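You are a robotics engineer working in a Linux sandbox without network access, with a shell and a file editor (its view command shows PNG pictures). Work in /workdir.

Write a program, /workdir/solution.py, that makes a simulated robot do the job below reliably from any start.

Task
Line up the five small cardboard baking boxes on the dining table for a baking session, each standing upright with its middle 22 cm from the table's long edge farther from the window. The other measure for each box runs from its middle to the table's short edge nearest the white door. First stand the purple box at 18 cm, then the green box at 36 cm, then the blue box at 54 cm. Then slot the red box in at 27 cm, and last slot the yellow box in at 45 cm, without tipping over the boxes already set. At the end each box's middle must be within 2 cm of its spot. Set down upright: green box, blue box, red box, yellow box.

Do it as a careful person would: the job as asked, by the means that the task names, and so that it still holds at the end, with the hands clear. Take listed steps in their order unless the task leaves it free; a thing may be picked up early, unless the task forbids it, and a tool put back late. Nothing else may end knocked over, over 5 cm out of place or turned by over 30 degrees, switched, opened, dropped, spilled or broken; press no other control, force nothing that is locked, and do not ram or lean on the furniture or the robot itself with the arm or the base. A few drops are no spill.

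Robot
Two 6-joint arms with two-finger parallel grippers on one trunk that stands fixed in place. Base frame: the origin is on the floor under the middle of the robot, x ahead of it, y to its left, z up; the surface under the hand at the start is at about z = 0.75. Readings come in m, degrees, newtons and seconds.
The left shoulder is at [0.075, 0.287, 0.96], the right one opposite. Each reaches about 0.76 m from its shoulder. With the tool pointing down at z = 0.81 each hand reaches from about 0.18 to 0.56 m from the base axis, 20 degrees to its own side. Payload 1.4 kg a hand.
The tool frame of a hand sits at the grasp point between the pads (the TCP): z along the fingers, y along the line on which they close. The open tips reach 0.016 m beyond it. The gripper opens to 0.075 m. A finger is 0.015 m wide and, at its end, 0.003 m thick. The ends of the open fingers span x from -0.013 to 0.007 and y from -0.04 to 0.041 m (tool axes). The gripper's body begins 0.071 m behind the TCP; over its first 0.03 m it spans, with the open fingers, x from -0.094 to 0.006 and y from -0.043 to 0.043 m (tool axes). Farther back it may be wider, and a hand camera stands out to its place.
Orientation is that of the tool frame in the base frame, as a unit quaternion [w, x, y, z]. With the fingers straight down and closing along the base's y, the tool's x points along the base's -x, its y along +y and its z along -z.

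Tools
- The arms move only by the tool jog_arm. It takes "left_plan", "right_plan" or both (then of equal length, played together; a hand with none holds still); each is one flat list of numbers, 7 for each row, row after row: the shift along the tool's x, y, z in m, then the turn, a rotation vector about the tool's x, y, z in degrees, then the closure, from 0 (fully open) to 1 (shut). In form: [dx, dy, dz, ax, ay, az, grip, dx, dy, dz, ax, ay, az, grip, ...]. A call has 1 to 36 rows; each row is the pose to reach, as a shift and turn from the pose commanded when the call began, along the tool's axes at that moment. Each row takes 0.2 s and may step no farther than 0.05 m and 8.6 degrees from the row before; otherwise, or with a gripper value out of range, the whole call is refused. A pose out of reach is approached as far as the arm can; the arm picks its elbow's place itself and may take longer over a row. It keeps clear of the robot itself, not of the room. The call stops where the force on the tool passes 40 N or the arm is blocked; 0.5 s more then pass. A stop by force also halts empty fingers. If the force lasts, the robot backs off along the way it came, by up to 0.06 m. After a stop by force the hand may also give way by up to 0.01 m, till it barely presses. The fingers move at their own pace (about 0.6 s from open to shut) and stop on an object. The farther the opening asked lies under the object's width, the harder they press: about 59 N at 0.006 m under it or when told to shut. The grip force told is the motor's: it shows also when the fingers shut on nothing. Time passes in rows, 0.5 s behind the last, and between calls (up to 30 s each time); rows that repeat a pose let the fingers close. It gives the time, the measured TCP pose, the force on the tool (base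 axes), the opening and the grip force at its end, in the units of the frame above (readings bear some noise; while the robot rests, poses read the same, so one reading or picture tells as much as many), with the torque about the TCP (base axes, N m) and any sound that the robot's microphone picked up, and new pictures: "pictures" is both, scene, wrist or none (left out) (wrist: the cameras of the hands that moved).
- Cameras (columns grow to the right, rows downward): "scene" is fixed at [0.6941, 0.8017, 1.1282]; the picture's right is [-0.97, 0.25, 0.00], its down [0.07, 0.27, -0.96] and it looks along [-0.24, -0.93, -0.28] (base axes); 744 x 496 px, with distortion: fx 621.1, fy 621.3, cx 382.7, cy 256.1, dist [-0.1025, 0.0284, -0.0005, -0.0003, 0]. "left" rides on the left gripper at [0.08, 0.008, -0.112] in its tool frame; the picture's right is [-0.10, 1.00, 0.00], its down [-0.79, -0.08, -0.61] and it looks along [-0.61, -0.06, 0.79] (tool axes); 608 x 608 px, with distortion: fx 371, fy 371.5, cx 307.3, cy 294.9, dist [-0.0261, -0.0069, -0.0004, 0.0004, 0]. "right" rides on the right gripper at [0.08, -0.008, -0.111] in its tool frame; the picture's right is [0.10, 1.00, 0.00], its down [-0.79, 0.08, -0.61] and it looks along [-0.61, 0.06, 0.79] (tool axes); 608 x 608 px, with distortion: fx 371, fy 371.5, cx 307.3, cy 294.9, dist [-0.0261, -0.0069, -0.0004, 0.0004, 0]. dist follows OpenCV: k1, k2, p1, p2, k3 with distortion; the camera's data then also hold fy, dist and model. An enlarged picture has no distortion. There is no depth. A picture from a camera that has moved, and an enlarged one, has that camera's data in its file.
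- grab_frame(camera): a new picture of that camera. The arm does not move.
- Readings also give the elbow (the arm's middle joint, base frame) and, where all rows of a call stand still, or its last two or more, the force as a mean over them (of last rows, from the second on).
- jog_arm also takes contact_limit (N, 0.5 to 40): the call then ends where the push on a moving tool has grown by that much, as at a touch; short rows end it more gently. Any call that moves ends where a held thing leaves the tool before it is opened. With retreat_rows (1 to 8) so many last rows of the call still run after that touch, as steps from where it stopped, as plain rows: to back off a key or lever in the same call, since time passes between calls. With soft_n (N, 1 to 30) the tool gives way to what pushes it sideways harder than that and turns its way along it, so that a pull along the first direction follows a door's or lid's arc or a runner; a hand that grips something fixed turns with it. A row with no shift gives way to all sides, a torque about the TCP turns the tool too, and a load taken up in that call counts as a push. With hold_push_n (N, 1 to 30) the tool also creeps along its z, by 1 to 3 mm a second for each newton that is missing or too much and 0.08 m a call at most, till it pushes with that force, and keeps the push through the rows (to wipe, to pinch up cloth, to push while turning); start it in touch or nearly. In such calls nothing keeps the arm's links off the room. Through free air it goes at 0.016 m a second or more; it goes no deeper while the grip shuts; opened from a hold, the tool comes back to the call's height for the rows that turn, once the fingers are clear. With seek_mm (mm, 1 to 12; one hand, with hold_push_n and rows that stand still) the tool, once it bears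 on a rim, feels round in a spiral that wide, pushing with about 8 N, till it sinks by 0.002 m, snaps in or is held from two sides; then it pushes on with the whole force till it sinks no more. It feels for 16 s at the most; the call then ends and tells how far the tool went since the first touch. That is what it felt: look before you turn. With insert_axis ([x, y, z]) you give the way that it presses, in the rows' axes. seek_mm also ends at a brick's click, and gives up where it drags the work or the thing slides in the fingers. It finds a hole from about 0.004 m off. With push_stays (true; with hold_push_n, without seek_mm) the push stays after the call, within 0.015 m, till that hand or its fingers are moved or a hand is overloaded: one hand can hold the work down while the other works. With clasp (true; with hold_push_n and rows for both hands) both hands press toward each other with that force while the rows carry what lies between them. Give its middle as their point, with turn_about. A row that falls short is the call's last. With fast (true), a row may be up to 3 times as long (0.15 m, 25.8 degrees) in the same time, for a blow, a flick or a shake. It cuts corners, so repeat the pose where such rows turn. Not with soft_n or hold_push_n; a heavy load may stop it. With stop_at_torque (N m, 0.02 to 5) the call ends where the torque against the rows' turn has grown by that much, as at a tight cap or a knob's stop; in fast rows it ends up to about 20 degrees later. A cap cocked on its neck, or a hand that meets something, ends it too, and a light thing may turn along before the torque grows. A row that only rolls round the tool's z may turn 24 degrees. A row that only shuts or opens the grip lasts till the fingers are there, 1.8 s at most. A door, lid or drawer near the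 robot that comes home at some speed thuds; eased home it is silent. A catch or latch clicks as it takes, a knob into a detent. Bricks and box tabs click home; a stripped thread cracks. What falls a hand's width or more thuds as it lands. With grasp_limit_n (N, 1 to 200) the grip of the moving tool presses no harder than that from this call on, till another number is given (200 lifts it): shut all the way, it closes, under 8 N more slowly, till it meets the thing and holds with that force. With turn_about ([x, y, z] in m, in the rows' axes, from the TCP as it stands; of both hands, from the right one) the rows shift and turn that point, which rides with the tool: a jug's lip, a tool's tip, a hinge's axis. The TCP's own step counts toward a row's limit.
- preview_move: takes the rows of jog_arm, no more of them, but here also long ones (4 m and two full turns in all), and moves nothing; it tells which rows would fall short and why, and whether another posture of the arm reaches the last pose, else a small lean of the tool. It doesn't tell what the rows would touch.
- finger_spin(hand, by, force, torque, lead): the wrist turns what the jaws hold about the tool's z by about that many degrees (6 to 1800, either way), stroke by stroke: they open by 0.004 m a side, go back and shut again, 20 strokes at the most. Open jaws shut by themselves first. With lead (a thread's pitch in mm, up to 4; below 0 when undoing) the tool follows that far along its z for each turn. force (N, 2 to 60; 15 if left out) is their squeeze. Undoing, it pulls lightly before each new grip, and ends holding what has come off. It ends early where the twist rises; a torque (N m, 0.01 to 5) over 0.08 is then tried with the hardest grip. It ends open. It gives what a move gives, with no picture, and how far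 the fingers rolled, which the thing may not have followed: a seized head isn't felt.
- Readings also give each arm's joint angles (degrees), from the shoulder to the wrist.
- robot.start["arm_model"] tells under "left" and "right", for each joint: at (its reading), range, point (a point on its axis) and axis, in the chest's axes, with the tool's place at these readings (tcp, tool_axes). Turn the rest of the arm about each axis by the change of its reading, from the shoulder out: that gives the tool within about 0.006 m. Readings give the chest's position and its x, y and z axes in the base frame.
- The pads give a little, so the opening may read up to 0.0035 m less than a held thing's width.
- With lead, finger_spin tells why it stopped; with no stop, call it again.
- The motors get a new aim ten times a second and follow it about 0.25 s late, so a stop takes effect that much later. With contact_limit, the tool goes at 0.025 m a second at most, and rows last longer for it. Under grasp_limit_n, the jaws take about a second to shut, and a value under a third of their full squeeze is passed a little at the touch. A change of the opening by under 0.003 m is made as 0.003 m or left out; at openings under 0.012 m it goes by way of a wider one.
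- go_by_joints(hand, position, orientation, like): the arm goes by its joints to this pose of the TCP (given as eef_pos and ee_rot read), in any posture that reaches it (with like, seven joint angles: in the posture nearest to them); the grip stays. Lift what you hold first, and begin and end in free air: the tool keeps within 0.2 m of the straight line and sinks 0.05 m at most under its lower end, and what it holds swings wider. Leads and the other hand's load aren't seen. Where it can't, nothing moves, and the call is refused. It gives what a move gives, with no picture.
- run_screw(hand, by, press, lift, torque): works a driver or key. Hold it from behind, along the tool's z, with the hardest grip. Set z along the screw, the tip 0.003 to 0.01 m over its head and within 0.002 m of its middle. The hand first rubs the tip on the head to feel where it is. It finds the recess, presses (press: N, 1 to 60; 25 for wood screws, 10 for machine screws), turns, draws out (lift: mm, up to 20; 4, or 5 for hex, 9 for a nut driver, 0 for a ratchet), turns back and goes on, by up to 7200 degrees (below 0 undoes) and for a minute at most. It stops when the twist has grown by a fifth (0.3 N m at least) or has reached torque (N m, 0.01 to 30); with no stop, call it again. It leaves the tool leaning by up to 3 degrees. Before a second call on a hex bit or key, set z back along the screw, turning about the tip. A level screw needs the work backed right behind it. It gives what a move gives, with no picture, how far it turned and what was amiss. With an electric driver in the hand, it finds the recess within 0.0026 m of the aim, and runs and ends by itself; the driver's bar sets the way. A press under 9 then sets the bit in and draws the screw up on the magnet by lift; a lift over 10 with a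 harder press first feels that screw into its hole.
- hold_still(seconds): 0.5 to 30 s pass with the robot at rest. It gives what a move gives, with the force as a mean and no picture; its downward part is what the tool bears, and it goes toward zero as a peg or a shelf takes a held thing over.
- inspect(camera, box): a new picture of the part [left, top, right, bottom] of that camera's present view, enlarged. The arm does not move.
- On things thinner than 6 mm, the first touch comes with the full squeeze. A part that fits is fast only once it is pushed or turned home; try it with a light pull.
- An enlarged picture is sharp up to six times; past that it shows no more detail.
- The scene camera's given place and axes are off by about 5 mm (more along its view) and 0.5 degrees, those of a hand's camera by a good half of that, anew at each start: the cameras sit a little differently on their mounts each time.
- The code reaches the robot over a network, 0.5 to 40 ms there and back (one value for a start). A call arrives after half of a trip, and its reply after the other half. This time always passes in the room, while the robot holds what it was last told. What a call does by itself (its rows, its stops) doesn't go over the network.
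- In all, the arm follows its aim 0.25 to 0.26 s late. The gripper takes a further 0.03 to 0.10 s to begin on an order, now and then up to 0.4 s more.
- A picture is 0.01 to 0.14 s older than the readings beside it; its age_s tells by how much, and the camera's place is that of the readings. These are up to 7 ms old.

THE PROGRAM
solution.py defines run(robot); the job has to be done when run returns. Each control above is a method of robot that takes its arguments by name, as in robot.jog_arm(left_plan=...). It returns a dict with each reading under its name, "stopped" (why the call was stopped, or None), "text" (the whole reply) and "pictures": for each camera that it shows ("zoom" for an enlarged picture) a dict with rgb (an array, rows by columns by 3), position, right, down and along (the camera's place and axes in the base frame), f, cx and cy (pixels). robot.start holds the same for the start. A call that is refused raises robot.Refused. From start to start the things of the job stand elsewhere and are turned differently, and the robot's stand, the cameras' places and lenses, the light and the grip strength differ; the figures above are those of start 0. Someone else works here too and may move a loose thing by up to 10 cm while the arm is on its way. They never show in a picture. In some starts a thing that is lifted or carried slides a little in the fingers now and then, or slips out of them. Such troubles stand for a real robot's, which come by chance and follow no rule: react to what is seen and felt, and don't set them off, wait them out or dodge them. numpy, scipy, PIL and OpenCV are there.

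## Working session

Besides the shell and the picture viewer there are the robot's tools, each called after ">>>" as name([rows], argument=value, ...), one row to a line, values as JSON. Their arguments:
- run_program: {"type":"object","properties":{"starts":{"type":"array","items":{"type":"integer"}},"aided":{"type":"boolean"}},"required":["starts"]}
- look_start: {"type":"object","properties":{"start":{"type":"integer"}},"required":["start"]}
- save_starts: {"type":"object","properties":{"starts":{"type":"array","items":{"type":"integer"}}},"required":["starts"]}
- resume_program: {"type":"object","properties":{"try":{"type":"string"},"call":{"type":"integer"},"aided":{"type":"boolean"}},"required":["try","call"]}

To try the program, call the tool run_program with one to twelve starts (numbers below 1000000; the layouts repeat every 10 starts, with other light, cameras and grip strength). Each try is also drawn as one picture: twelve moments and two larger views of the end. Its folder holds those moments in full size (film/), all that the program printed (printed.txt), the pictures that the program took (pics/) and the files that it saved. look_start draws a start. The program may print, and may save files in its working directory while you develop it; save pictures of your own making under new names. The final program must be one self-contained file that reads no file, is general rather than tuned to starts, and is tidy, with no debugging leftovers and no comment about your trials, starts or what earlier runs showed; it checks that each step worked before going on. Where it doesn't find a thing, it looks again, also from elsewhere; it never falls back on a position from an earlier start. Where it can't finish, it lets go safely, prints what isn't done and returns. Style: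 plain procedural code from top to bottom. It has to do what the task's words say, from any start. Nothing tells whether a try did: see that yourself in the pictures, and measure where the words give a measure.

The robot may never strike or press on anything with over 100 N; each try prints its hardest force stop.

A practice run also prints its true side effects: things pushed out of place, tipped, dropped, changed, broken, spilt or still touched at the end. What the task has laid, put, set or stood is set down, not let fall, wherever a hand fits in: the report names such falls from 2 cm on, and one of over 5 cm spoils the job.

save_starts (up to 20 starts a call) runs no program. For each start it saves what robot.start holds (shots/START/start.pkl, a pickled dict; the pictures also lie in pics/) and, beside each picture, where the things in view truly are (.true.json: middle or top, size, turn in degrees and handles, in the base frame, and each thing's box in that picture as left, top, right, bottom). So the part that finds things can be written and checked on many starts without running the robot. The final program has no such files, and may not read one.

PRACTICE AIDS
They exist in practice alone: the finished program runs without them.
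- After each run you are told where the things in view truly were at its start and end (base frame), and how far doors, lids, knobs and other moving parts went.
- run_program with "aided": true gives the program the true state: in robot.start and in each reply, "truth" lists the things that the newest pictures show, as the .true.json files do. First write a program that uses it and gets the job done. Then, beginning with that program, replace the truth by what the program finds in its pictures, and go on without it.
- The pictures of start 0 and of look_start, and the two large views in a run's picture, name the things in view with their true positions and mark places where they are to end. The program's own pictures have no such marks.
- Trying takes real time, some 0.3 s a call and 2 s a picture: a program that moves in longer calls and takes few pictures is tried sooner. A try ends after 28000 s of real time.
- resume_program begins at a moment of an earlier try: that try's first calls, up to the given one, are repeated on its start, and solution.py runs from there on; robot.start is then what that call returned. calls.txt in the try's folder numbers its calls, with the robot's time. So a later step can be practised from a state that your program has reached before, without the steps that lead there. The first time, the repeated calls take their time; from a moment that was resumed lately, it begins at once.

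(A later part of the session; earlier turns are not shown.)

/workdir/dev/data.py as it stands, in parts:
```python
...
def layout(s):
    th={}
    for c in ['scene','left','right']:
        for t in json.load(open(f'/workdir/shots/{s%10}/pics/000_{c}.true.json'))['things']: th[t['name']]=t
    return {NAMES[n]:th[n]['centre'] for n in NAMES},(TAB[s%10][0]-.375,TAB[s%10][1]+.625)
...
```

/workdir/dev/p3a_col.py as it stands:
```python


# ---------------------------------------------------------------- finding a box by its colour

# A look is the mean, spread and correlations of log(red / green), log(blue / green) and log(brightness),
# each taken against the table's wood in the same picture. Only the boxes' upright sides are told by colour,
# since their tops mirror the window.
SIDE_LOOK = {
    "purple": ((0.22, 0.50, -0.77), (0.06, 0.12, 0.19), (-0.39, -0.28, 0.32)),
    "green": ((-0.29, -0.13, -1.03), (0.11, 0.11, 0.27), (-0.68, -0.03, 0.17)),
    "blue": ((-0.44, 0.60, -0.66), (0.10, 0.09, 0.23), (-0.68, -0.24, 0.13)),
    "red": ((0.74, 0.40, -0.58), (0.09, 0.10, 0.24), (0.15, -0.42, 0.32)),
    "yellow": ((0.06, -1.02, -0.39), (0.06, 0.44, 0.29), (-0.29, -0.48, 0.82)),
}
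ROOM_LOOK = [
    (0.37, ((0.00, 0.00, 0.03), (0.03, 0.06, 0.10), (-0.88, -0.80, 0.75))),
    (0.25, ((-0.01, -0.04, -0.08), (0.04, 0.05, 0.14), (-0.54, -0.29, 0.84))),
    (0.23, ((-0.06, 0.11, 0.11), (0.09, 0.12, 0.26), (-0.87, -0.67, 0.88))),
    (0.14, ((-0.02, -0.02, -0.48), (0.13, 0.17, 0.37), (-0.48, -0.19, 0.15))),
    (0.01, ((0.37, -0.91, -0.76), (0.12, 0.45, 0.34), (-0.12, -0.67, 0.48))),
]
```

```bash
cd /workdir; ls; ls dev runs; cat dev/mk.sh; cat dev/p1_geom.py dev/p2_view.py
```

```text
dev
pics
runs
shots
solution.py
start0
dev:
boot.pkl
boot.py
boot2.py
cols.pkl
cols.py
data.py
e1.py
e2.py
errs.py
exp_lib.py
kin.py
m1.png
m2.png
mk.sh
mkcol.py
mont.py
p1_geom.py
p2_view.py
p3a_col.py
p3b_find.py
p4_fit.py
p5_world.py
scene_0.png
scene_12.png
scene_18.png
scene_6.png
t1.py
t2.py
tri.py
views.py
vis.py
wrist_0.png
wrist_6.png

runs:
002_start0
003_start1
003_start10
003_start2
003_start3
003_start4
003_start5
003_start6
003_start7
003_start8
003_start9
004_start12
cd /workdir/dev; cat p1_geom.py p2_view.py p3a_col.py p3b_find.py p4_fit.py p5_world.py > vis.py
import itertools

import cv2
import numpy as np
from scipy.spatial.transform import Rotation

HALF = np.array([0.045, 0.02, 0.065])   # half a box: width, thickness, height
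TABLE_Z = 0.75
ROUNDING = 0.002                        # the table's rounded rim shows this far inside and below its sharp edge
PLATFORM = np.array([0.015, 0.0, 0.83])  # the slab that carries the arms; it may overhang the table's edge
PLATFORM_HALF = np.array([0.15, 0.43, 0.03])
SIDE = {"left": 1.0, "right": -1.0}
CORNERS = np.array(list(itertools.product((-1, 1), repeat=3))) * HALF
DEG = np.pi / 180


# ---------------------------------------------------------------- poses (4 x 4 matrices)

def pose(position, rotation=np.eye(3)):
    result = np.eye(4)
    result[:3, :3] = rotation
    result[:3, 3] = position
    return result


def turn(vector):
    return Rotation.from_rotvec(vector).as_matrix()


def apply(frame, points):
    return np.asarray(points) @ frame[:3, :3].T + frame[:3, 3]


def unapply(frame, points):
    return (np.asarray(points) - frame[:3, 3]) @ frame[:3, :3]


def nudged(frame, step):
    """The frame shifted by step[:3] and turned about its origin by step[3:], in base axes."""
    return pose(frame[:3, 3] + step[:3], turn(step[3:]) @ frame[:3, :3])


def difference(frame, origin):
    """The step that takes origin to frame."""
    rotation = Rotation.from_matrix(frame[:3, :3] @ origin[:3, :3].T)
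    return np.r_[frame[:3, 3] - origin[:3, 3], rotation.as_rotvec()]


def standing(x, y, yaw=0.0):
    return pose([x, y, TABLE_Z + HALF[2]], turn([0, 0, yaw]))


def tool_axes(yaw, pitch):
    """Fingers down, then leaned away from the robot by pitch and turned about the vertical by yaw."""
    return turn([0, 0, yaw]) @ turn([0, -pitch, 0]) @ np.diag([-1.0, 1.0, -1.0])


def read_tool(reply, hand):
    w, x, y, z = reply[hand + "_ee_rot"]
    return pose(reply[hand + "_eef_pos"], Rotation.from_quat([x, y, z, w]).as_matrix())


# ---------------------------------------------------------------- pictures

def finger_outline(opening, side):
    """Corners of one wedge-shaped finger in the tool frame."""
    sections = [(0.016, -0.010, 0.003), (-0.04, -0.055, 0.022), (-0.071, -0.094, 0.026)]
    return np.array([[x, side * (opening / 2 + y), z]
                     for z, front, thickness in sections for x in (front, 0.007) for y in (0, thickness)])


def to_pixels(view, local):
    depth = np.maximum(local[..., 2:], 0.01)
    return local[..., :2] / depth * view["focal"] + view["centre"]


def project(view, points):
    return to_pixels(view, unapply(view["pose"], points))


def paint(view, image, local_points, value):
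    hull = cv2.convexHull(np.clip(to_pixels(view, local_points), -5000, 5000).astype(np.float32))
    cv2.fillConvexPoly(image, np.round(hull).astype(np.int32), value)


def sample(image, pixels):
    flat = pixels.reshape(-1, pixels.shape[-2], 2).astype(np.float32)
    found = cv2.remap(image, flat[..., 0], flat[..., 1], cv2.INTER_LINEAR, borderMode=cv2.BORDER_CONSTANT)
    return found.reshape(pixels.shape[:-1] + image.shape[2:])


def make_view(reply, hand):
    """A hand camera's picture without distortion, with the part that the gripper leaves free."""
    picture = reply["pictures"][hand]
    focal = np.array([picture["f"], picture.get("fy", picture["f"])])
    centre = np.array([picture["cx"], picture["cy"]])
    matrix = np.array([[focal[0], 0, centre[0]], [0, focal[1], centre[1]], [0, 0, 1]])
    rgb = cv2.undistort(np.asarray(picture["rgb"], np.uint8), matrix, np.array(picture.get("dist", np.zeros(5)), float))
    axes = Rotation.from_matrix(np.array([picture["right"], picture["down"], picture["along"]]).T).as_matrix()
    camera = pose(picture["position"], axes)
    tool = read_tool(reply, hand)
    view = {"hand": hand, "rgb": rgb, "focal": focal, "centre": centre, "pose": camera, "read": camera,
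            "tool": tool, "mount": np.linalg.inv(tool) @ camera}

    free = np.ones(rgb.shape[:2], np.uint8)
    body = np.array(list(itertools.product((-0.094, 0.007), (-0.065, 0.065), (-0.058, -0.09))))
    for part in [body] + [finger_outline(reply[hand + "_grip_width"], side) for side in (-1, 1)]:
        paint(view, free, unapply(view["mount"], part), 0)
    free[int(0.75 * len(free)):] = 0
    free = cv2.erode(free, np.ones((17, 17), np.uint8))
    free[:2], free[:, :2], free[:, -2:] = 0, 0, 0
    view["free"] = free.astype(np.float32)

    lab = cv2.cvtColor(rgb.astype(np.float32) / 255, cv2.COLOR_RGB2Lab)
    view["lab"] = cv2.GaussianBlur(lab, (0, 0), 0.6)
    return view
```

```bash
cd /workdir; cut -c1-200 dev/p3a_col.py | head -40; cat dev/p3b_find.py dev/p4_fit.py
```

```text
# ---------------------------------------------------------------- finding a box by its colour

# A look is the mean, spread and correlations of log(red / green), log(blue / green) and log(brightness),
# each taken against the table's wood in the same picture. Only the boxes' upright sides are told by colour,
# since their tops mirror the window.
SIDE_LOOK = {
    "purple": ((0.22, 0.50, -0.77), (0.06, 0.12, 0.19), (-0.39, -0.28, 0.32)),
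    "green": ((-0.29, -0.13, -1.03), (0.11, 0.11, 0.27), (-0.68, -0.03, 0.17)),
    "blue": ((-0.44, 0.60, -0.66), (0.10, 0.09, 0.23), (-0.68, -0.24, 0.13)),
    "red": ((0.74, 0.40, -0.58), (0.09, 0.10, 0.24), (0.15, -0.42, 0.32)),
    "yellow": ((0.06, -1.02, -0.39), (0.06, 0.44, 0.29), (-0.29, -0.48, 0.82)),
}
ROOM_LOOK = [
    (0.37, ((0.00, 0.00, 0.03), (0.03, 0.06, 0.10), (-0.88, -0.80, 0.75))),
    (0.25, ((-0.01, -0.04, -0.08), (0.04, 0.05, 0.14), (-0.54, -0.29, 0.84))),
    (0.23, ((-0.06, 0.11, 0.11), (0.09, 0.12, 0.26), (-0.87, -0.67, 0.88))),
    (0.14, ((-0.02, -0.02, -0.48), (0.13, 0.17, 0.37), (-0.48, -0.19, 0.15))),
    (0.01, ((0.37, -0.91, -0.76), (0.12, 0.45, 0.34), (-0.12, -0.67, 0.48))),
]


def density(tones, look):
    mean, spread, (ab, ac, bc) = look
    covariance = np.array([[1, ab, ac], [ab, 1, bc], [ac, bc, 1]]) * np.outer(spread, spread)
    whiten = np.linalg.inv(np.linalg.cholesky(covariance))
    distance = (((tones - np.float32(mean)) @ np.float32(whiten.T)) ** 2).sum(-1)
    return np.float32(np.linalg.det(whiten) / (2 * np.pi) ** 1.5) * np.exp(-0.5 * np.minimum(distance, 80))


def add_evidence(view):
    """For each box, two half-size maps: how much a pixel speaks for its plain side, and for its other faces."""
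    log = np.log(cv2.GaussianBlur(view["rgb"].astype(np.float32), (0, 0), 1.0)[::2, ::2] + 10)
    free = view["free"][::2, ::2]
    tones = np.dstack([log[..., 0] - log[..., 1], log[..., 2] - log[..., 1], log.mean(2)])
    rows = len(tones) * 3 // 7
    upper = tones[:rows][free[:rows] > 0]
    wood = upper[(upper[:, 0] > 0.1) & (upper[:, 0] < 0.45) & (upper[:, 1] < -0.1) & (upper[:, 1] > -0.6)]
    tones -= np.median(wood if len(wood) > 200 else upper, axis=0)
    room = sum(share * density(tones, look) for share, look in ROOM_LOOK) + 0.01
    view["evidence"] = {}
    for name, look in SIDE_LOOK.items():
        side = np.clip(np.log(density(tones, look) / room + 1e-6), -1.5, 3)
        other = 0.5 * np.maximum(side, 0) - 0.5 * room / (room + 15)
        view["evidence"][name] = (np.array([side, other]) * free).astype(np.float32)


def cover(view, maps, centres, rotations, count):
    """For many box poses at once: the evidence summed over the pixels that the box would cover."""
    spots = np.c_[(np.arange(count) + 0.5) / count, (np.arange(count) * 0.618034 + 0.5) % 1] * 2 - 1
    axes = (view["pose"][:3, :3].T @ rotations).astype(np.float32)
    middles = unapply(view["pose"], centres).astype(np.float32)
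    eye = -np.einsum("nij,ni->nj", axes, middles)
    total = np.zeros(len(centres))
    for axis in range(3):
        others = [a for a in range(3) if a != axis]
        sign = np.sign(eye[:, axis])
        face = middles + (sign * HALF[axis])[:, None] * axes[:, :, axis]
        local = face[:, None] + np.float32(spots * HALF[others]) @ axes[:, :, others].transpose(0, 2, 1)
        pixels = to_pixels(view, local) / 2
        plain = (axis != 1) & (sign * rotations[:, 2, axis] < 0.7)
        evidence = np.where(plain[:, None], sample(maps[0], pixels), sample(maps[1], pixels))
        height = np.maximum(np.abs(eye[:, axis]) - HALF[axis], 0)
        area = 4 * HALF[others].prod() / count * view["focal"].prod() * height
        total += area * (evidence / np.maximum(local[..., 2], 0.03) ** 3).sum(1)
    return total


def unblocked(view, name, blockers):
    """The evidence maps of a box, without the evidence against it where other boxes stand in the picture."""
    shown = np.ones(view["free"].shape, np.uint8)
    for frame in blockers:
        local = unapply(view["pose"], apply(frame, CORNERS))
        if local[:, 2].min() > 0.02:
            paint(view, shown, local, 0)
    maps = view["evidence"][name]
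    return np.where((shown[::2, ::2] > 0) | (maps > 0), maps, 0).astype(np.float32)


def polish(view, maps, frame, spread):
    """Random search for the best covering pose near frame; spread is given along and about the box's own axes."""
    rng = np.random.default_rng(0)
    mean, covariance = np.zeros(6), np.eye(6)
    for _ in range(7):
        steps = rng.multivariate_normal(mean, covariance, 120)
        steps[0] = mean
        centres, rotations = apply(frame, steps[:, :3] * spread[:3]), frame[:3, :3] @ turn(steps[:, 3:] * spread[3:])
        scores = cover(view, maps, centres, rotations, 89)
        scores -= 0.01 * abs(scores.max()) * (steps ** 2).sum(1)
        best = steps[np.argsort(-scores)[:14]]
        covariance = 0.25 * covariance + 0.75 * (best - mean).T @ (best - mean) / len(best)
        mean = best.mean(0)
    return frame @ pose(mean[:3] * spread[:3], turn(mean[3:] * spread[3:]))


def sweep(view, maps, rest):
    """The most promising poses, anywhere on the table, of a box that rests on it with the given rotation."""
    height = np.abs(rest[2]) @ HALF
    centres = np.array([[x, y, TABLE_Z + height] for x in np.arange(0.15, 0.9, 0.01) for y in np.arange(-0.6, 0.5, 0.01)])
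    near_colour = cv2.dilate(cv2.erode(maps[0], np.ones((2, 2), np.uint8)), np.ones((21, 21), np.uint8))
    column = centres[:, None] + np.array([[0, 0, -1], [0, 0, 0], [0, 0, 1]]) * height
    seen = (unapply(view["pose"], centres)[:, 2] > 0.02) & (sample(near_colour, project(view, column) / 2).max(1) > 2)
    centres = centres[seen]
    if not len(centres):
        return []
    rotations = turn(np.outer(np.arange(-90, 90, 15) * DEG, [0, 0, 1])) @ rest
    scores = np.array([cover(view, maps, centres, np.repeat(each[None], len(centres), 0), 21) for each in rotations])
    guesses = []
    for _ in range(3):
        top = scores.max()
        if top < 400:
            break
        distance = np.linalg.norm(centres - centres[scores.max(0).argmax()], axis=1)
        for rotation, row in zip(rotations, scores * (distance < 0.09)):
            if row.max() > 0.6 * top:
                guesses.append(pose(centres[row.argmax()], rotation))
        scores[:, distance < 0.09] = 0
    return guesses


# ---------------------------------------------------------------- fitting boxes, table and cameras to edges

def hidden(view, points, blockers, margin=0.0):
    """Which points lie behind one of the boxes or the robot's platform, seen from the camera."""
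    result = np.zeros(points.shape[:-1], bool)
    for frame, half in [(frame, HALF + margin) for frame in blockers] + [(pose(PLATFORM), PLATFORM_HALF + 0.007)]:
        eye = unapply(frame, view["pose"][:3, 3])
        ray = unapply(frame, points) - eye
        ray = np.where(np.abs(ray) < 1e-9, 1e-9, ray)
        near, far = (-half - eye) / ray, (half - eye) / ray
        enter, leave = np.minimum(near, far).max(-1), np.maximum(near, far).min(-1)
        result |= (enter < leave) & (enter < 1) & (leave > 0)
    return result


def box_edges(view, frame):
    """End points (box frame) of the edges that face the camera, without those of faces seen edge-on."""
    eye = unapply(frame, view["pose"][:3, 3])
    scale = view["focal"][0] / (eye @ eye)
    edges = []
    for along in range(3):
        a, b = [axis for axis in range(3) if axis != along]
        for sign_a, sign_b in itertools.product((-1, 1), repeat=2):
            width_a = (sign_a * eye[a] - HALF[a]) * 2 * HALF[b] * scale
            width_b = (sign_b * eye[b] - HALF[b]) * 2 * HALF[a] * scale
            if max(width_a, width_b) < 4 or 0 < min(width_a, width_b) < 4:
                continue
            ends = np.zeros((2, 3))
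            ends[:, a], ends[:, b] = sign_a * HALF[a], sign_b * HALF[b]
            ends[:, along] = -HALF[along] + 0.004, HALF[along] - 0.004
            edges.append(ends)
    return edges


def cut(edges, length):
    """Cuts edges into short pieces, each as a row of points."""
    pieces = []
    for start, end in edges:
        count = max(2, round(np.linalg.norm(end - start) / length))
        steps = (np.arange(count * 10) + 0.5) / (count * 10)
        pieces.append((start + steps[:, None] * (end - start)).reshape(count, 10, 3))
    return np.concatenate(pieces)


def find_edges(view, body, pieces, blockers, reach):
    """Looks for a colour step within reach pixels of each piece of edge. Returns the marks that it finds."""
    points = apply(body["pose"], pieces)
    pixels = project(view, points)
    seen = (sample(view["free"], pixels) > 0.99) & ~hidden(view, points, blockers, 0.002)
    seen &= unapply(view["pose"], points)[..., 2] > 0.03
    keep = seen.sum(1) >= 6
    marks = {"view": view, "body": body, "tried": int(keep.sum()),
             "point": np.zeros((0, 3)), "normal": np.zeros((0, 2)), "place": np.zeros(0)}
    if not keep.any():
        return marks
    pieces, pixels, weight = pieces[keep], pixels[keep], seen[keep] / seen[keep].sum(1, keepdims=True)
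    tangent = pixels[:, -1] - pixels[:, 0]
    normal = tangent[:, ::-1] * [1, -1] / (np.linalg.norm(tangent, axis=1, keepdims=True) + 1e-9)
    offsets = np.arange(-reach - 1.5, reach + 1.6, 0.5)
    across = pixels[:, :, None] + offsets[:, None] * normal[:, None, None]
    profile = np.einsum("ps,psoc->poc", weight, sample(view["lab"], across))
    slope = np.linalg.norm(profile[:, 4:] - profile[:, :-4], axis=2)
    before, middle, after, offsets = slope[:, :-2], slope[:, 1:-1], slope[:, 2:], offsets[3:-3]
    peak = (middle >= before) & (middle > after) & (middle > 2.0)
    score = peak * np.minimum(middle, 12) * np.exp(-0.5 * (offsets / (0.7 * reach)) ** 2)
    rows, best = np.arange(len(score)), score.argmax(1)
    before, middle, after = before[rows, best], middle[rows, best], after[rows, best]
    shift = offsets[best] + 0.25 * (after - before) / np.maximum(2 * middle - before - after, 1e-6)
    found = score.max(1) > 0
    point = np.einsum("ps,psc->pc", weight, pieces)
    place = (project(view, apply(body["pose"], point)) * normal).sum(1) + shift
    marks.update(point=point[found], normal=normal[found], place=place[found])
    return marks


def misfit(marks):
    pixels = project(marks["view"], apply(marks["body"]["pose"], marks["point"]))
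    return (pixels * marks["normal"]).sum(1) - marks["place"]


def adjust(all_marks, items, tolerance, rounds=6):
    """Robust least squares for the poses of the items (views, boxes, table), each with its prior."""
    slot = {id(item): slice(6 * i, 6 * i + 6) for i, item in enumerate(items)}
    for _ in range(rounds):
        normal_matrix, gradient = np.zeros((6 * len(items),) * 2), np.zeros(6 * len(items))
        for item in items:
            part = slot[id(item)]
            normal_matrix[part, part] += item["trust"]
            gradient[part] += item["trust"] @ difference(item["pose"], item["prior"])
        for marks in all_marks:
            view, body = marks["view"], marks["body"]
            points = apply(body["pose"], marks["point"])
            local = unapply(view["pose"], points)
            sideways = marks["normal"] * view["focal"] / local[:, 2:]
            pull = np.c_[sideways, -(sideways * local[:, :2]).sum(1) / local[:, 2]] @ view["pose"][:3, :3].T
            jacobian = np.zeros((len(points), len(gradient)))
            for item, sign in ((body, 1), (view, -1)):
                if id(item) in slot:
                    jacobian[:, slot[id(item)]] = sign * np.c_[pull, np.cross(points - item["pose"][:3, 3], pull)]
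            error = misfit(marks)
            weight = 1 / (1 + (error / tolerance) ** 2) ** 2 / max(tolerance, 0.7) ** 2
            normal_matrix += jacobian.T @ (jacobian * weight[:, None])
            gradient += jacobian.T @ (weight * error)
        step = -np.linalg.solve(normal_matrix, gradient)
        for item in items:
            item["pose"] = nudged(item["pose"], step[slot[id(item)]])
    covariance = np.linalg.inv(normal_matrix)
    for item in items:
        item["spread"] = np.sqrt(np.diag(covariance)[slot[id(item)]])


def trust(metres, degrees):
    spread = np.r_[np.broadcast_to(metres, 3), np.broadcast_to(degrees, 3) * DEG]
    return np.diag(1 / spread ** 2)


def box_marks(view, box, blockers, reach):
    edges = box_edges(view, box["pose"]) or [np.zeros((2, 3))]
    distance = np.linalg.norm(box["pose"][:3, 3] - view["pose"][:3, 3])
    return find_edges(view, box, cut(edges, np.clip(0.06 * distance, 0.014, 0.025)), blockers, reach)


def agreement(marks):
    """How many of the pieces of edge were found where the model puts them."""
    return float(np.exp(-0.5 * (misfit(marks) / 1.1) ** 4).sum())


def convincing(marks, share=0.7):
    return agreement(marks) >= max(8, share * marks["tried"])


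def lock_on(view, name, guess, spread, blockers):
    """Fits one box to one picture, first by colour and then by edges. Returns its marks, or None."""
    eye = view["pose"][:2, 3]
    nearer = [frame for frame in blockers if np.linalg.norm(frame[:2, 3] - eye) < np.linalg.norm(guess[:2, 3] - eye) + 0.02]
    maps = unblocked(view, name, nearer)
    own_axes = np.kron(np.eye(2), guess[:3, :3])
    box = {"pose": polish(view, maps, guess, spread), "prior": guess,
           "trust": own_axes @ trust(spread[:3], spread[3:] / DEG) @ own_axes.T}
    for reach, tolerance in ((8, 4), (6, 3), (4, 1.5), (3, 1)):
        adjust([box_marks(view, box, blockers, reach)], [box], tolerance, 3)
    marks = box_marks(view, box, blockers, 3)
    marks["colour"] = cover(view, maps, box["pose"][None, :3, 3], box["pose"][None, :3, :3], 89)[0]
    return marks if convincing(marks) and marks["colour"] > 400 else None


def best_lock(view, name, guesses, spread, blockers):
    found = [marks for marks in (lock_on(view, name, guess, spread, blockers) for guess in guesses) if marks]
    return max(found, key=lambda marks: (2 * agreement(marks) - marks["tried"]) * marks["colour"] ** 0.5, default=None)


def table_marks(view, table, blockers, reach):
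    """Marks on the table's near long edge and left short edge, taken only where the camera is over the top."""
    eye = unapply(table["pose"], view["pose"][:3, 3])
    edges = []
    if eye[0] > 0.015:
        edges.append(np.array([[0, -0.03, 0], [0, -0.66, 0]]))
    if eye[1] < -0.015:
        edges.append(np.array([[0.03, 0, 0], [0.66, 0, 0]]))
    pieces = cut(edges or [np.zeros((2, 3))], 0.035) + [ROUNDING, -ROUNDING, -ROUNDING]
    return find_edges(view, table, pieces, blockers if edges else [pose(view["pose"][:3, 3])], reach)


def table_line(view, outward, start, span, blockers):
    """Walks outward over the table top from start to its first straight rim. Returns (clarity, point, direction)."""
    distances = np.arange(0, 0.4, 0.002)
    results = []
    for angle in np.arange(-16, 16.1, 1.0) * DEG:
        way = turn([0, 0, angle]) @ outward
        points = start + distances[:, None, None] * way + np.linspace(-span, span, 60)[:, None] * np.cross([0, 0, 1], way)
        pixels = project(view, points)
        seen = (sample(view["free"], pixels) > 0.99) & ~hidden(view, points, blockers, 0.012)
        seen &= unapply(view["pose"], points)[..., 2] > 0.05
        light = sample(view["lab"], pixels)[..., 0]
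        both = seen[:-4] & seen[4:]
        drop = (np.clip(light[:-4] - light[4:], -15, 15) * both).sum(1) / np.maximum(both.sum(1), 15)
        results.append((drop, way))
    drops = np.array([drop for drop, _ in results])
    first = np.argmax(drops.max(0) > 0.7 * drops.max())
    which, where = np.unravel_index(drops[:, first:first + 6].argmax(), drops[:, first:first + 6].shape)
    way = results[which][1]
    return drops[which, first + where], start + distances[first + where + 2] * way, way
```

```bash
cd /workdir; cat dev/p5_world.py dev/t2.py dev/data.py dev/kin.py dev/exp_lib.py dev/mont.py
```

```text
# ---------------------------------------------------------------- keeping track of the table and the boxes

ORDER = ["purple", "green", "blue", "red", "yellow"]
FROM_SHORT_EDGE = {"purple": 0.18, "green": 0.36, "blue": 0.54, "red": 0.27, "yellow": 0.45}
FROM_LONG_EDGE = 0.22
FREE = trust([0.2, 0.2, 0.0003], [0.05, 0.05, 60])          # rests on the table, anywhere
SETTLED = trust([0.0015, 0.0015, 0.0003], [0.05, 0.05, 0.7])
LOOSE_SPREAD = np.r_[0.012, 0.010, 0.008, np.array([2.5, 2.5, 6]) * DEG]
TIGHT_SPREAD = np.r_[0.008, 0.008, 0.003, np.array([0.8, 0.8, 4]) * DEG]


def new_world():
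    """boxes: name -> pose. offset: hand -> the step from the pose that it reads to where it is seen to be."""
    return {"boxes": {}, "table": None, "offset": {}}


def placed_view(world, reply, hand):
    """A view whose camera stands where the readings and the hand's known offset put it."""
    view = make_view(reply, hand)
    add_evidence(view)
    known = hand in world["offset"]
    view["pose"] = view["prior"] = nudged(view["tool"], world["offset"].get(hand, np.zeros(6))) @ view["mount"]
    view["trust"] = trust(0.004, 0.8) if known else trust(0.006, 2.5)
    return view


def note_offset(world, view):
    world["offset"][view["hand"]] = difference(view["pose"] @ np.linalg.inv(view["mount"]), view["tool"])


def on_table(frame):
    """The nearest pose in which the box rests flat on the table."""
    axis = np.abs(frame[2, :3]).argmax()
    up = frame[:3, axis] * np.sign(frame[2, axis])
    return pose([frame[0, 3], frame[1, 3], TABLE_Z + HALF[axis]], turn(np.cross(up, [0, 0, 1])) @ frame[:3, :3])


def others(frames, name):
    return [frame for key, frame in frames.items() if key != name]


def refit(views, bodies, table, seen_in, extra_blockers=()):
    """Measures the edges anew and adjusts cameras, boxes and table together. Returns the last marks by view and name."""
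    items = views + list(bodies.values()) + ([table] if table else [])
    for reach, tolerance in ((4, 1.5), (3, 1), (2.5, 0.8)):
        frames = {name: body["pose"] for name, body in bodies.items()}
        marks = {(i, name): box_marks(views[i], bodies[name], others(frames, name) + list(extra_blockers), reach)
                 for i, name in seen_in}
        if table:
            blockers = list(frames.values()) + list(extra_blockers)
            marks.update({(i, "table"): table_marks(view, table, blockers, 1.5 * reach) for i, view in enumerate(views)})
        adjust(list(marks.values()), items, tolerance, 4)
    return marks


def find_corner(views, blockers):
    """The pose of the table's near left corner, from the views that show its two rims best."""
    lines = []
    for outward, start, span in (([-1.0, 0, 0], [0.42, 0.0, TABLE_Z], 0.3), ([0, 1.0, 0], [0.45, 0.15, TABLE_Z], 0.22)):
        found = [(view, table_line(view, np.array(outward), np.array(start), span, blockers)) for view in views]
        found = [line for view, line in found if (line[1] - view["pose"][:3, 3]) @ line[2] > 0.015]
        lines.append(max(found, key=lambda line: line[0], default=(0, None, None)))
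    (clear_long, on_long, out_long), (clear_short, on_short, out_short) = lines
    if min(clear_long, clear_short) < 6 or abs(out_long @ out_short) > 0.07:
        return None
    corner = np.linalg.solve([out_long[:2], out_short[:2]], [out_long[:2] @ on_long[:2], out_short[:2] @ on_short[:2]])
    inward = np.cross(out_short, [0, 0, 1]) - out_long
    return pose([corner[0], corner[1], TABLE_Z], turn([0, 0, np.arctan2(inward[1], inward[0])]))


def map_scene(world, views):
    """Builds the map anew from several views. Returns False if the table's edges were not found."""
    frames, locks = {}, {}
    for i, view in enumerate(views):
        for name in ORDER:
            marks = best_lock(view, name, sweep(view, view["evidence"][name], np.eye(3)), LOOSE_SPREAD, [])
            if marks:
                locks[i, name] = marks
    for name in ORDER:
        mine = [marks for (_, key), marks in locks.items() if key == name]
        if mine:
            frames[name] = on_table(max(mine, key=lambda marks: 2 * agreement(marks) - marks["tried"])["body"]["pose"])
    bodies = {name: {"pose": frame, "prior": frame, "trust": FREE} for name, frame in frames.items()}
    locks = {key: dict(marks, body=bodies[key[1]]) for key, marks in locks.items() if alike(marks["body"]["pose"], frames[key[1]], 0.06, 12)}
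    for tolerance in (30, 10, 4, 1.5):
        adjust(list(locks.values()), views + list(bodies.values()), tolerance, 4)
    marks = refit(views, bodies, None, [(i, name) for i in range(len(views)) for name in bodies])
    seen_in = [key for key in marks if convincing(marks[key])]
    corner = find_corner(views, [body["pose"] for body in bodies.values()])
    if corner is None:
        return False
    table = {"pose": corner, "prior": corner, "trust": FREE}
    for reach in (12, 8):
        blockers = [body["pose"] for body in bodies.values()]
        adjust([table_marks(view, table, blockers, reach) for view in views], [table], reach / 2)
    marks = refit(views, bodies, table, seen_in)
    world["boxes"] = {name: bodies[name]["pose"] for _, name in seen_in}
    world["table"] = table["pose"]
    world["dbg"] = marks
    for view in views:
        note_offset(world, view)
    return True


def alike(a, b, metres, degrees):
    """Whether two poses of a box agree; a box turned end for end counts as the same."""
    same_axes = np.abs(np.diag(a[:3, :3].T @ b[:3, :3])).min() > np.cos(degrees * DEG)
    return same_axes and np.linalg.norm(a[:3, 3] - b[:3, 3]) < metres
import vis as V, numpy as np, pickle, time
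from data import *; from mont import *
ims=[];lb=[]
for s,L in logs():
    if s==0: continue
    L=dict(L); lay,tab=layout(s); W=V.new_world(); t=time.time()
    views=[V.placed_view(W,L[t],h) for t,h in (('A','right'),('A','left'),('B','right'),('C','left'))]
    ok=V.map_scene(W,views)
    if not ok: print(s,'FAIL'); continue
    T=W['table']
    print(s,'%.1fs'%(time.time()-t),'corner',np.round((T[:2,3]-tab)*1000),'%.1f'%(np.arctan2(T[1,0],T[0,0])/V.DEG),
      *[(np.round((V.unapply(T,W['boxes'][k][:3,3])[:2]-(np.array(lay[k][:2])-tab))*1000).astype(int).tolist() if k in W['boxes'] else k+' MISSING') for k in V.ORDER],
      [f"{V.agreement(m):.0f}/{m['tried']}" for k,m in W['dbg'].items() if k[1]=='table'],len(W['dbg'])-4)
    if s in(2,10):
        for v in views: ims.append(draw(V,v,[],W['dbg'].values())[:400])
mont(ims,4,(420,276),'m1.png')
import pickle, json, glob, numpy as np
NAMES={'sultanas box':'purple','ground almonds box':'green','marzipan box':'blue','cake cases box':'red','strawberry jelly box':'yellow'}
TAB={0:(.595,-.325),1:(.595,-.225),2:(.495,-.275),3:(.545,-.325),4:(.545,-.225),5:(.595,-.275),6:(.545,-.275),7:(.545,-.225),8:(.595,-.275),9:(.545,-.275)}
def layout(s):
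    th={}
    for c in ['scene','left','right']:
        for t in json.load(open(f'/workdir/shots/{s%10}/pics/000_{c}.true.json'))['things']: th[t['name']]=t
    return {NAMES[n]:th[n]['centre'] for n in NAMES},(TAB[s%10][0]-.375,TAB[s%10][1]+.625)
def logs():
    yield 0,pickle.load(open('/workdir/runs/002_start0/log.pkl','rb'))
    for s in range(1,11): yield s,pickle.load(open(f'/workdir/runs/003_start{s}/log.pkl','rb'))
def draw(V,view,frames,marks=(),scale=1):
    import cv2
    im=view['rgb'].copy()
    if scale!=1: im=cv2.resize(im,None,fx=scale,fy=scale)
    im[cv2.resize(view['free'],im.shape[1::-1])<.5]//=2
    for f in frames:
        for e in V.box_edges(view,f):
            p=(V.project(view,V.apply(f,e))+.5)*scale-.5
            if np.abs(p).max()<3000: cv2.line(im,*[tuple(np.round(q*16).astype(int)) for q in p],(0,255,255),1,cv2.LINE_AA,4)
    for m in marks:
        if m['view'] is not view or not len(m['place']): continue
        e=V.misfit(m); p=V.project(view,V.apply(m['body']['pose'],m['point']))-m['normal']*e[:,None]
        for q,k in zip((p+.5)*scale-.5,e): cv2.circle(im,tuple(np.round(q).astype(int)),2,(0,255,0) if abs(k)<1 else (255,0,0),-1)
    return im
import numpy as np, cv2, pickle
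from exp_lib import *
def ik(hand,p,R):
    s=1 if hand=='left' else -1
    p=np.atleast_2d(p)
    w=p-0.044*R[:,0]-0.1667*R[:,2]
    d=w[:,:2]-[0.06,0.3*s]; r=np.hypot(*d.T); u=d/r[:,None]
    zr=u@R[:2,2]; zn=u[:,0]*R[1,2]-u[:,1]*R[0,2]; 
    phi=np.arctan2(zr,-R[2,2])
    a=r-0.02-0.0738*np.sin(phi); b=w[:,2]-0.96+0.0738*np.cos(phi)
    D=np.hypot(a,b); L1,L2=0.264,0.2523
    bend=np.arccos(np.clip((D*D-L1*L1-L2*L2)/(2*L1*L2),-1,1))
    q2=np.arctan2(a,b)-np.arctan2(L2*np.sin(bend),L1+L2*np.cos(bend))
    q4=np.degrees(bend)+13.76; q2=np.degrees(q2); q5=180-np.degrees(phi)-q2-q4
    rad=np.c_[u*np.cos(phi)[:,None],np.sin(phi)]
    q7=np.degrees(np.arctan2(rad@R[:,1],-rad@R[:,0]))
    return np.c_[np.degrees(np.arctan2(u[:,1],u[:,0]))*-s,q2,q4,q5,90-s*np.degrees(np.arcsin(zn))*-1,q7*s,D]
if __name__=='__main__':
    L=pickle.load(open('../runs/002_start0/log.pkl','rb'))
    for t,r in L:
        if t.startswith('zoom'): continue
        for h in ('left','right'):
            print(t,h,np.round(ik(h,*pose_of(r,h))[0],1),r[h+'_joint angles'])
    import json
    for i in range(10):
        th={}
        for c in ['scene','left','right']:
            for t in json.load(open(f'../shots/{i}/pics/000_{c}.true.json'))['things']: th[t['name']]=t
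        out=[]
        for n in ('sultanas box','ground almonds box','marzipan box','cake cases box','strawberry jelly box'):
            c=th[n]['centre']; o=[]
            for h in ('left','right'):
                ok=[p for p in range(0,80,5) if ik(h,[c[0],c[1],0.865],tool_R(0,p))[0,-1]<0.5]
                o.append(ok[0] if ok else -1)
            out.append(tuple(o))
        print(i,out)
import numpy as np, pickle, time
from scipy.spatial.transform import Rotation as Rot
LOG=[]
CMD={}
def quat_R(q): return Rot.from_quat([q[1],q[2],q[3],q[0]]).as_matrix()
def pose_of(r,h): return np.array(r[h+'_eef_pos'],float), quat_R(r[h+'_ee_rot'])
DOWN=np.diag([-1.,1,-1])
def tool_R(yaw,pitch):
    return Rot.from_euler('z',yaw,degrees=True).as_matrix()@Rot.from_euler('y',-pitch,degrees=True).as_matrix()@DOWN
def init(robot):
    for h in ('left','right'):
        p,R=pose_of(robot.start,h); CMD[h]=[p,R,0.]
    LOG.append(('start',robot.start))
def move(robot,tag,pictures=None,step=0.03,hold=0,kw={},**tg):
    n=1
    for h,(p,R,g) in tg.items():
        p0,R0,g0=CMD[h]
        n=max(n,int(np.ceil(np.linalg.norm(np.array(p)-p0)/step)),int(np.ceil(np.degrees(Rot.from_matrix(R0.T@R).magnitude())/6)))
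    n=min(n,36-hold)
    a={}
    for h,(p,R,g) in tg.items():
        p0,R0,g0=CMD[h]
        d=R0.T@(np.array(p)-p0); w=np.degrees(Rot.from_matrix(R0.T@R).as_rotvec())
        rows=[]
        for i in list(range(1,n+1))+[n]*hold: rows+= [float(v) for v in list(d*i/n)+list(w*i/n)+[g]]
        a[h+'_plan']=rows
        CMD[h]=[np.array(p,float),R,g]
    if pictures: a['pictures']=pictures
    t=time.time()
    r=robot.jog_arm(**a,**kw)
    for h in tg:
        p,R=pose_of(r,h)
        print(tag,h,'t',r['time'],'err mm',np.round((p-CMD[h][0])*1000,1),'deg',np.round(np.degrees(Rot.from_matrix(R@CMD[h][1].T).as_rotvec()),1),'F',r[h+'_contact_force'],'w',r[h+'_grip_width'],r[h+'_grip_force'],'q',r[h+'_joint angles'],r['stopped'],'real %.1f'%(time.time()-t))
    r=dict(r); r['cmd']={h:list(CMD[h]) for h in CMD}
    LOG.append((tag,r))
    return r
def save(): pickle.dump(LOG,open('log.pkl','wb'))
import cv2, numpy as np
def mont(ims,cols,size,fn,labels=None):
    out=[]
    for i,im in enumerate(ims):
        s=min(size[0]/im.shape[1],size[1]/im.shape[0])
        im=cv2.resize(im,None,fx=s,fy=s,interpolation=cv2.INTER_AREA)
        t=np.zeros((size[1],size[0],3),np.uint8); t[:im.shape[0],:im.shape[1]]=im[:size[1],:size[0]]
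        if labels: cv2.putText(t,str(labels[i]),(5,20),0,0.7,(255,0,0),2)
        out.append(t)
    while len(out)%cols: out.append(np.zeros_like(out[0]))
    M=np.vstack([np.hstack(out[i:i+cols]) for i in range(0,len(out),cols)])
    cv2.imwrite(fn,M[:,:,::-1])
```

View /workdir/start0/pics/000_scene.png

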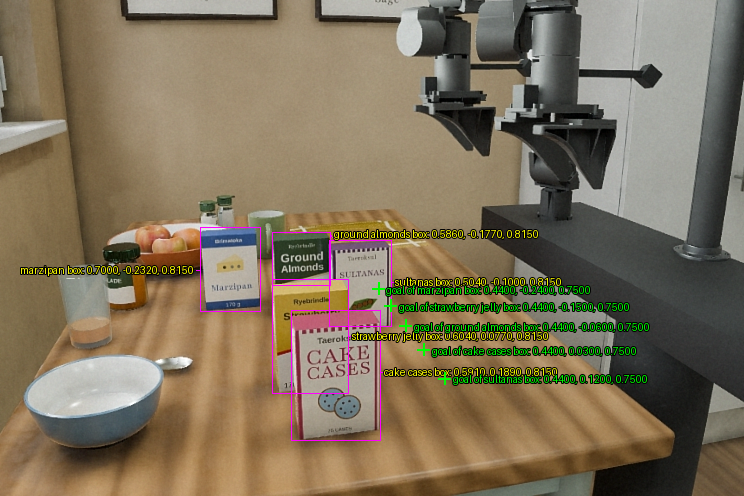

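```bash
cd /workdir/dev; cat e2.py; python -c "
from data import *
for s in range(10):
    l,t=layout(s); print(s,np.round(t,3),{k:np.round(v[:2],3).tolist() for k,v in l.items()})
"; cat ../shots/0/pics/000_scene.true.json | head -c 1500
```

```text
def run(robot):
    init(robot)
    r=move(robot,'A','wrist',left=([0.27,0.2,1.10],tool_R(-8,25),0),right=([0.27,-0.2,1.10],tool_R(8,25),0))
    r=move(robot,'B','wrist',left=([0.33,0.3,1.06],tool_R(-55,15),0),right=([0.33,-0.25,1.06],tool_R(55,15),0))
    r=move(robot,'C','wrist',left=([0.32,0.12,1.04],tool_R(50,8),0),right=([0.3,-0.3,1.12],tool_R(35,28),0))
    r=move(robot,'D','both',left=([0.33,0.15,1.16],tool_R(0,35),0),right=([0.33,-0.15,1.16],tool_R(0,35),0))
    th={t['name']:t for t in r['truth']}
    def hov(h,n,p):
        c=np.array(th[n]['centre']) if n in th else np.array([0.55,0.1 if h=='left' else -0.2,0.815])
        R=tool_R(0,p); return (c+[0,0,0.05]-R[:,2]*0.05+[-0.02,0,0.03],R,0.1)
    r=move(robot,'E','wrist',left=hov('left','cake cases box',40),right=hov('right','ground almonds box',45))
    r=move(robot,'F','wrist',left=hov('left','strawberry jelly box',45),right=hov('right','marzipan box',30))
    r=move(robot,'G','wrist',left=([0.38,0.15,0.93],tool_R(0,40),0.45),right=([0.38,-0.15,0.93],tool_R(0,20),0.45))
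    save()
0 [0.22 0.3 ] {'purple': [0.504, -0.1], 'green': [0.586, -0.177], 'blue': [0.7, -0.232], 'red': [0.591, 0.189], 'yellow': [0.604, 0.077]}
1 [0.22 0.4 ] {'purple': [0.673, 0.094], 'green': [0.543, -0.069], 'blue': [0.512, -0.204], 'red': [0.667, 0.277], 'yellow': [0.662, 0.16]}
2 [0.12 0.35] {'purple': [0.613, -0.05], 'green': [0.446, -0.131], 'blue': [0.465, -0.307], 'red': [0.524, 0.107], 'yellow': [0.517, 0.044]}
3 [0.17 0.3 ] {'purple': [0.513, -0.04], 'green': [0.479, -0.274], 'blue': [0.457, -0.36], 'red': [0.534, 0.167], 'yellow': [0.622, 0.045]}
4 [0.17 0.4 ] {'purple': [0.502, 0.047], 'green': [0.505, -0.167], 'blue': [0.414, -0.224], 'red': [0.55, 0.214], 'yellow': [0.628, 0.136]}
5 [0.22 0.35] {'purple': [0.587, -0.066], 'green': [0.698, -0.105], 'blue': [0.524, -0.249], 'red': [0.552, 0.173], 'yellow': [0.638, 0.099]}
6 [0.17 0.35] {'purple': [0.518, -0.081], 'green': [0.51, -0.186], 'blue': [0.435, -0.251], 'red': [0.554, 0.235], 'yellow': [0.497, 0.061]}
7 [0.17 0.4 ] {'purple': [0.579, 0.086], 'green': [0.528, -0.102], 'blue': [0.634, -0.219], 'red': [0.58, 0.323], 'yellow': [0.579, 0.148]}
8 [0.22 0.35] {'purple': [0.539, -0.051], 'green': [0.652, -0.093], 'blue': [0.568, -0.299], 'red': [0.631, 0.282], 'yellow': [0.629, 0.137]}
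9 [0.17 0.35] {'purple': [0.526, -0.053], 'green': [0.592, -0.147], 'blue': [0.563, -0.36], 'red': [0.665, 0.196], 'yellow': [0.609, 0.054]}
{"time_s": 0.0, "things": [{"name": "sultanas box", "centre": [0.504, -0.1, 0.815], "size": [0.09, 0.04, 0.13], "yaw": -180.0, "tilt": 0, "foot_top_z": [0.75, 0.88], "box": [329, 240, 391, 326]}, {"name": "dining table", "top": [0.595, -0.325, 0.75], "size": [1.16, 0.66], "yaw": 90.0}, {"name": "ground almonds box", "centre": [0.586, -0.177, 0.815], "size": [0.09, 0.04, 0.13], "yaw": -180.0, "tilt": 0, "foot_top_z": [0.75, 0.88], "box": [272, 232, 330, 285]}, {"name": "marzipan box", "centre": [0.7, -0.232, 0.815], "size": [0.09, 0.04, 0.13], "yaw": -180.0, "tilt": 0, "foot_top_z": [0.75, 0.88], "box": [200, 227, 260, 311]}, {"name": "cake cases box", "centre": [0.591, 0.189, 0.815], "size": [0.09, 0.04, 0.13], "yaw": -180.0, "tilt": 0, "foot_top_z": [0.75, 0.88], "box": [291, 310, 380, 440]}, {"name": "strawberry jelly box", "centre": [0.604, 0.077, 0.815], "size": [0.09, 0.04, 0.13], "yaw": -180.0, "tilt": 0, "foot_top_z": [0.75, 0.88], "box": [272, 279, 348, 393]}]}
```

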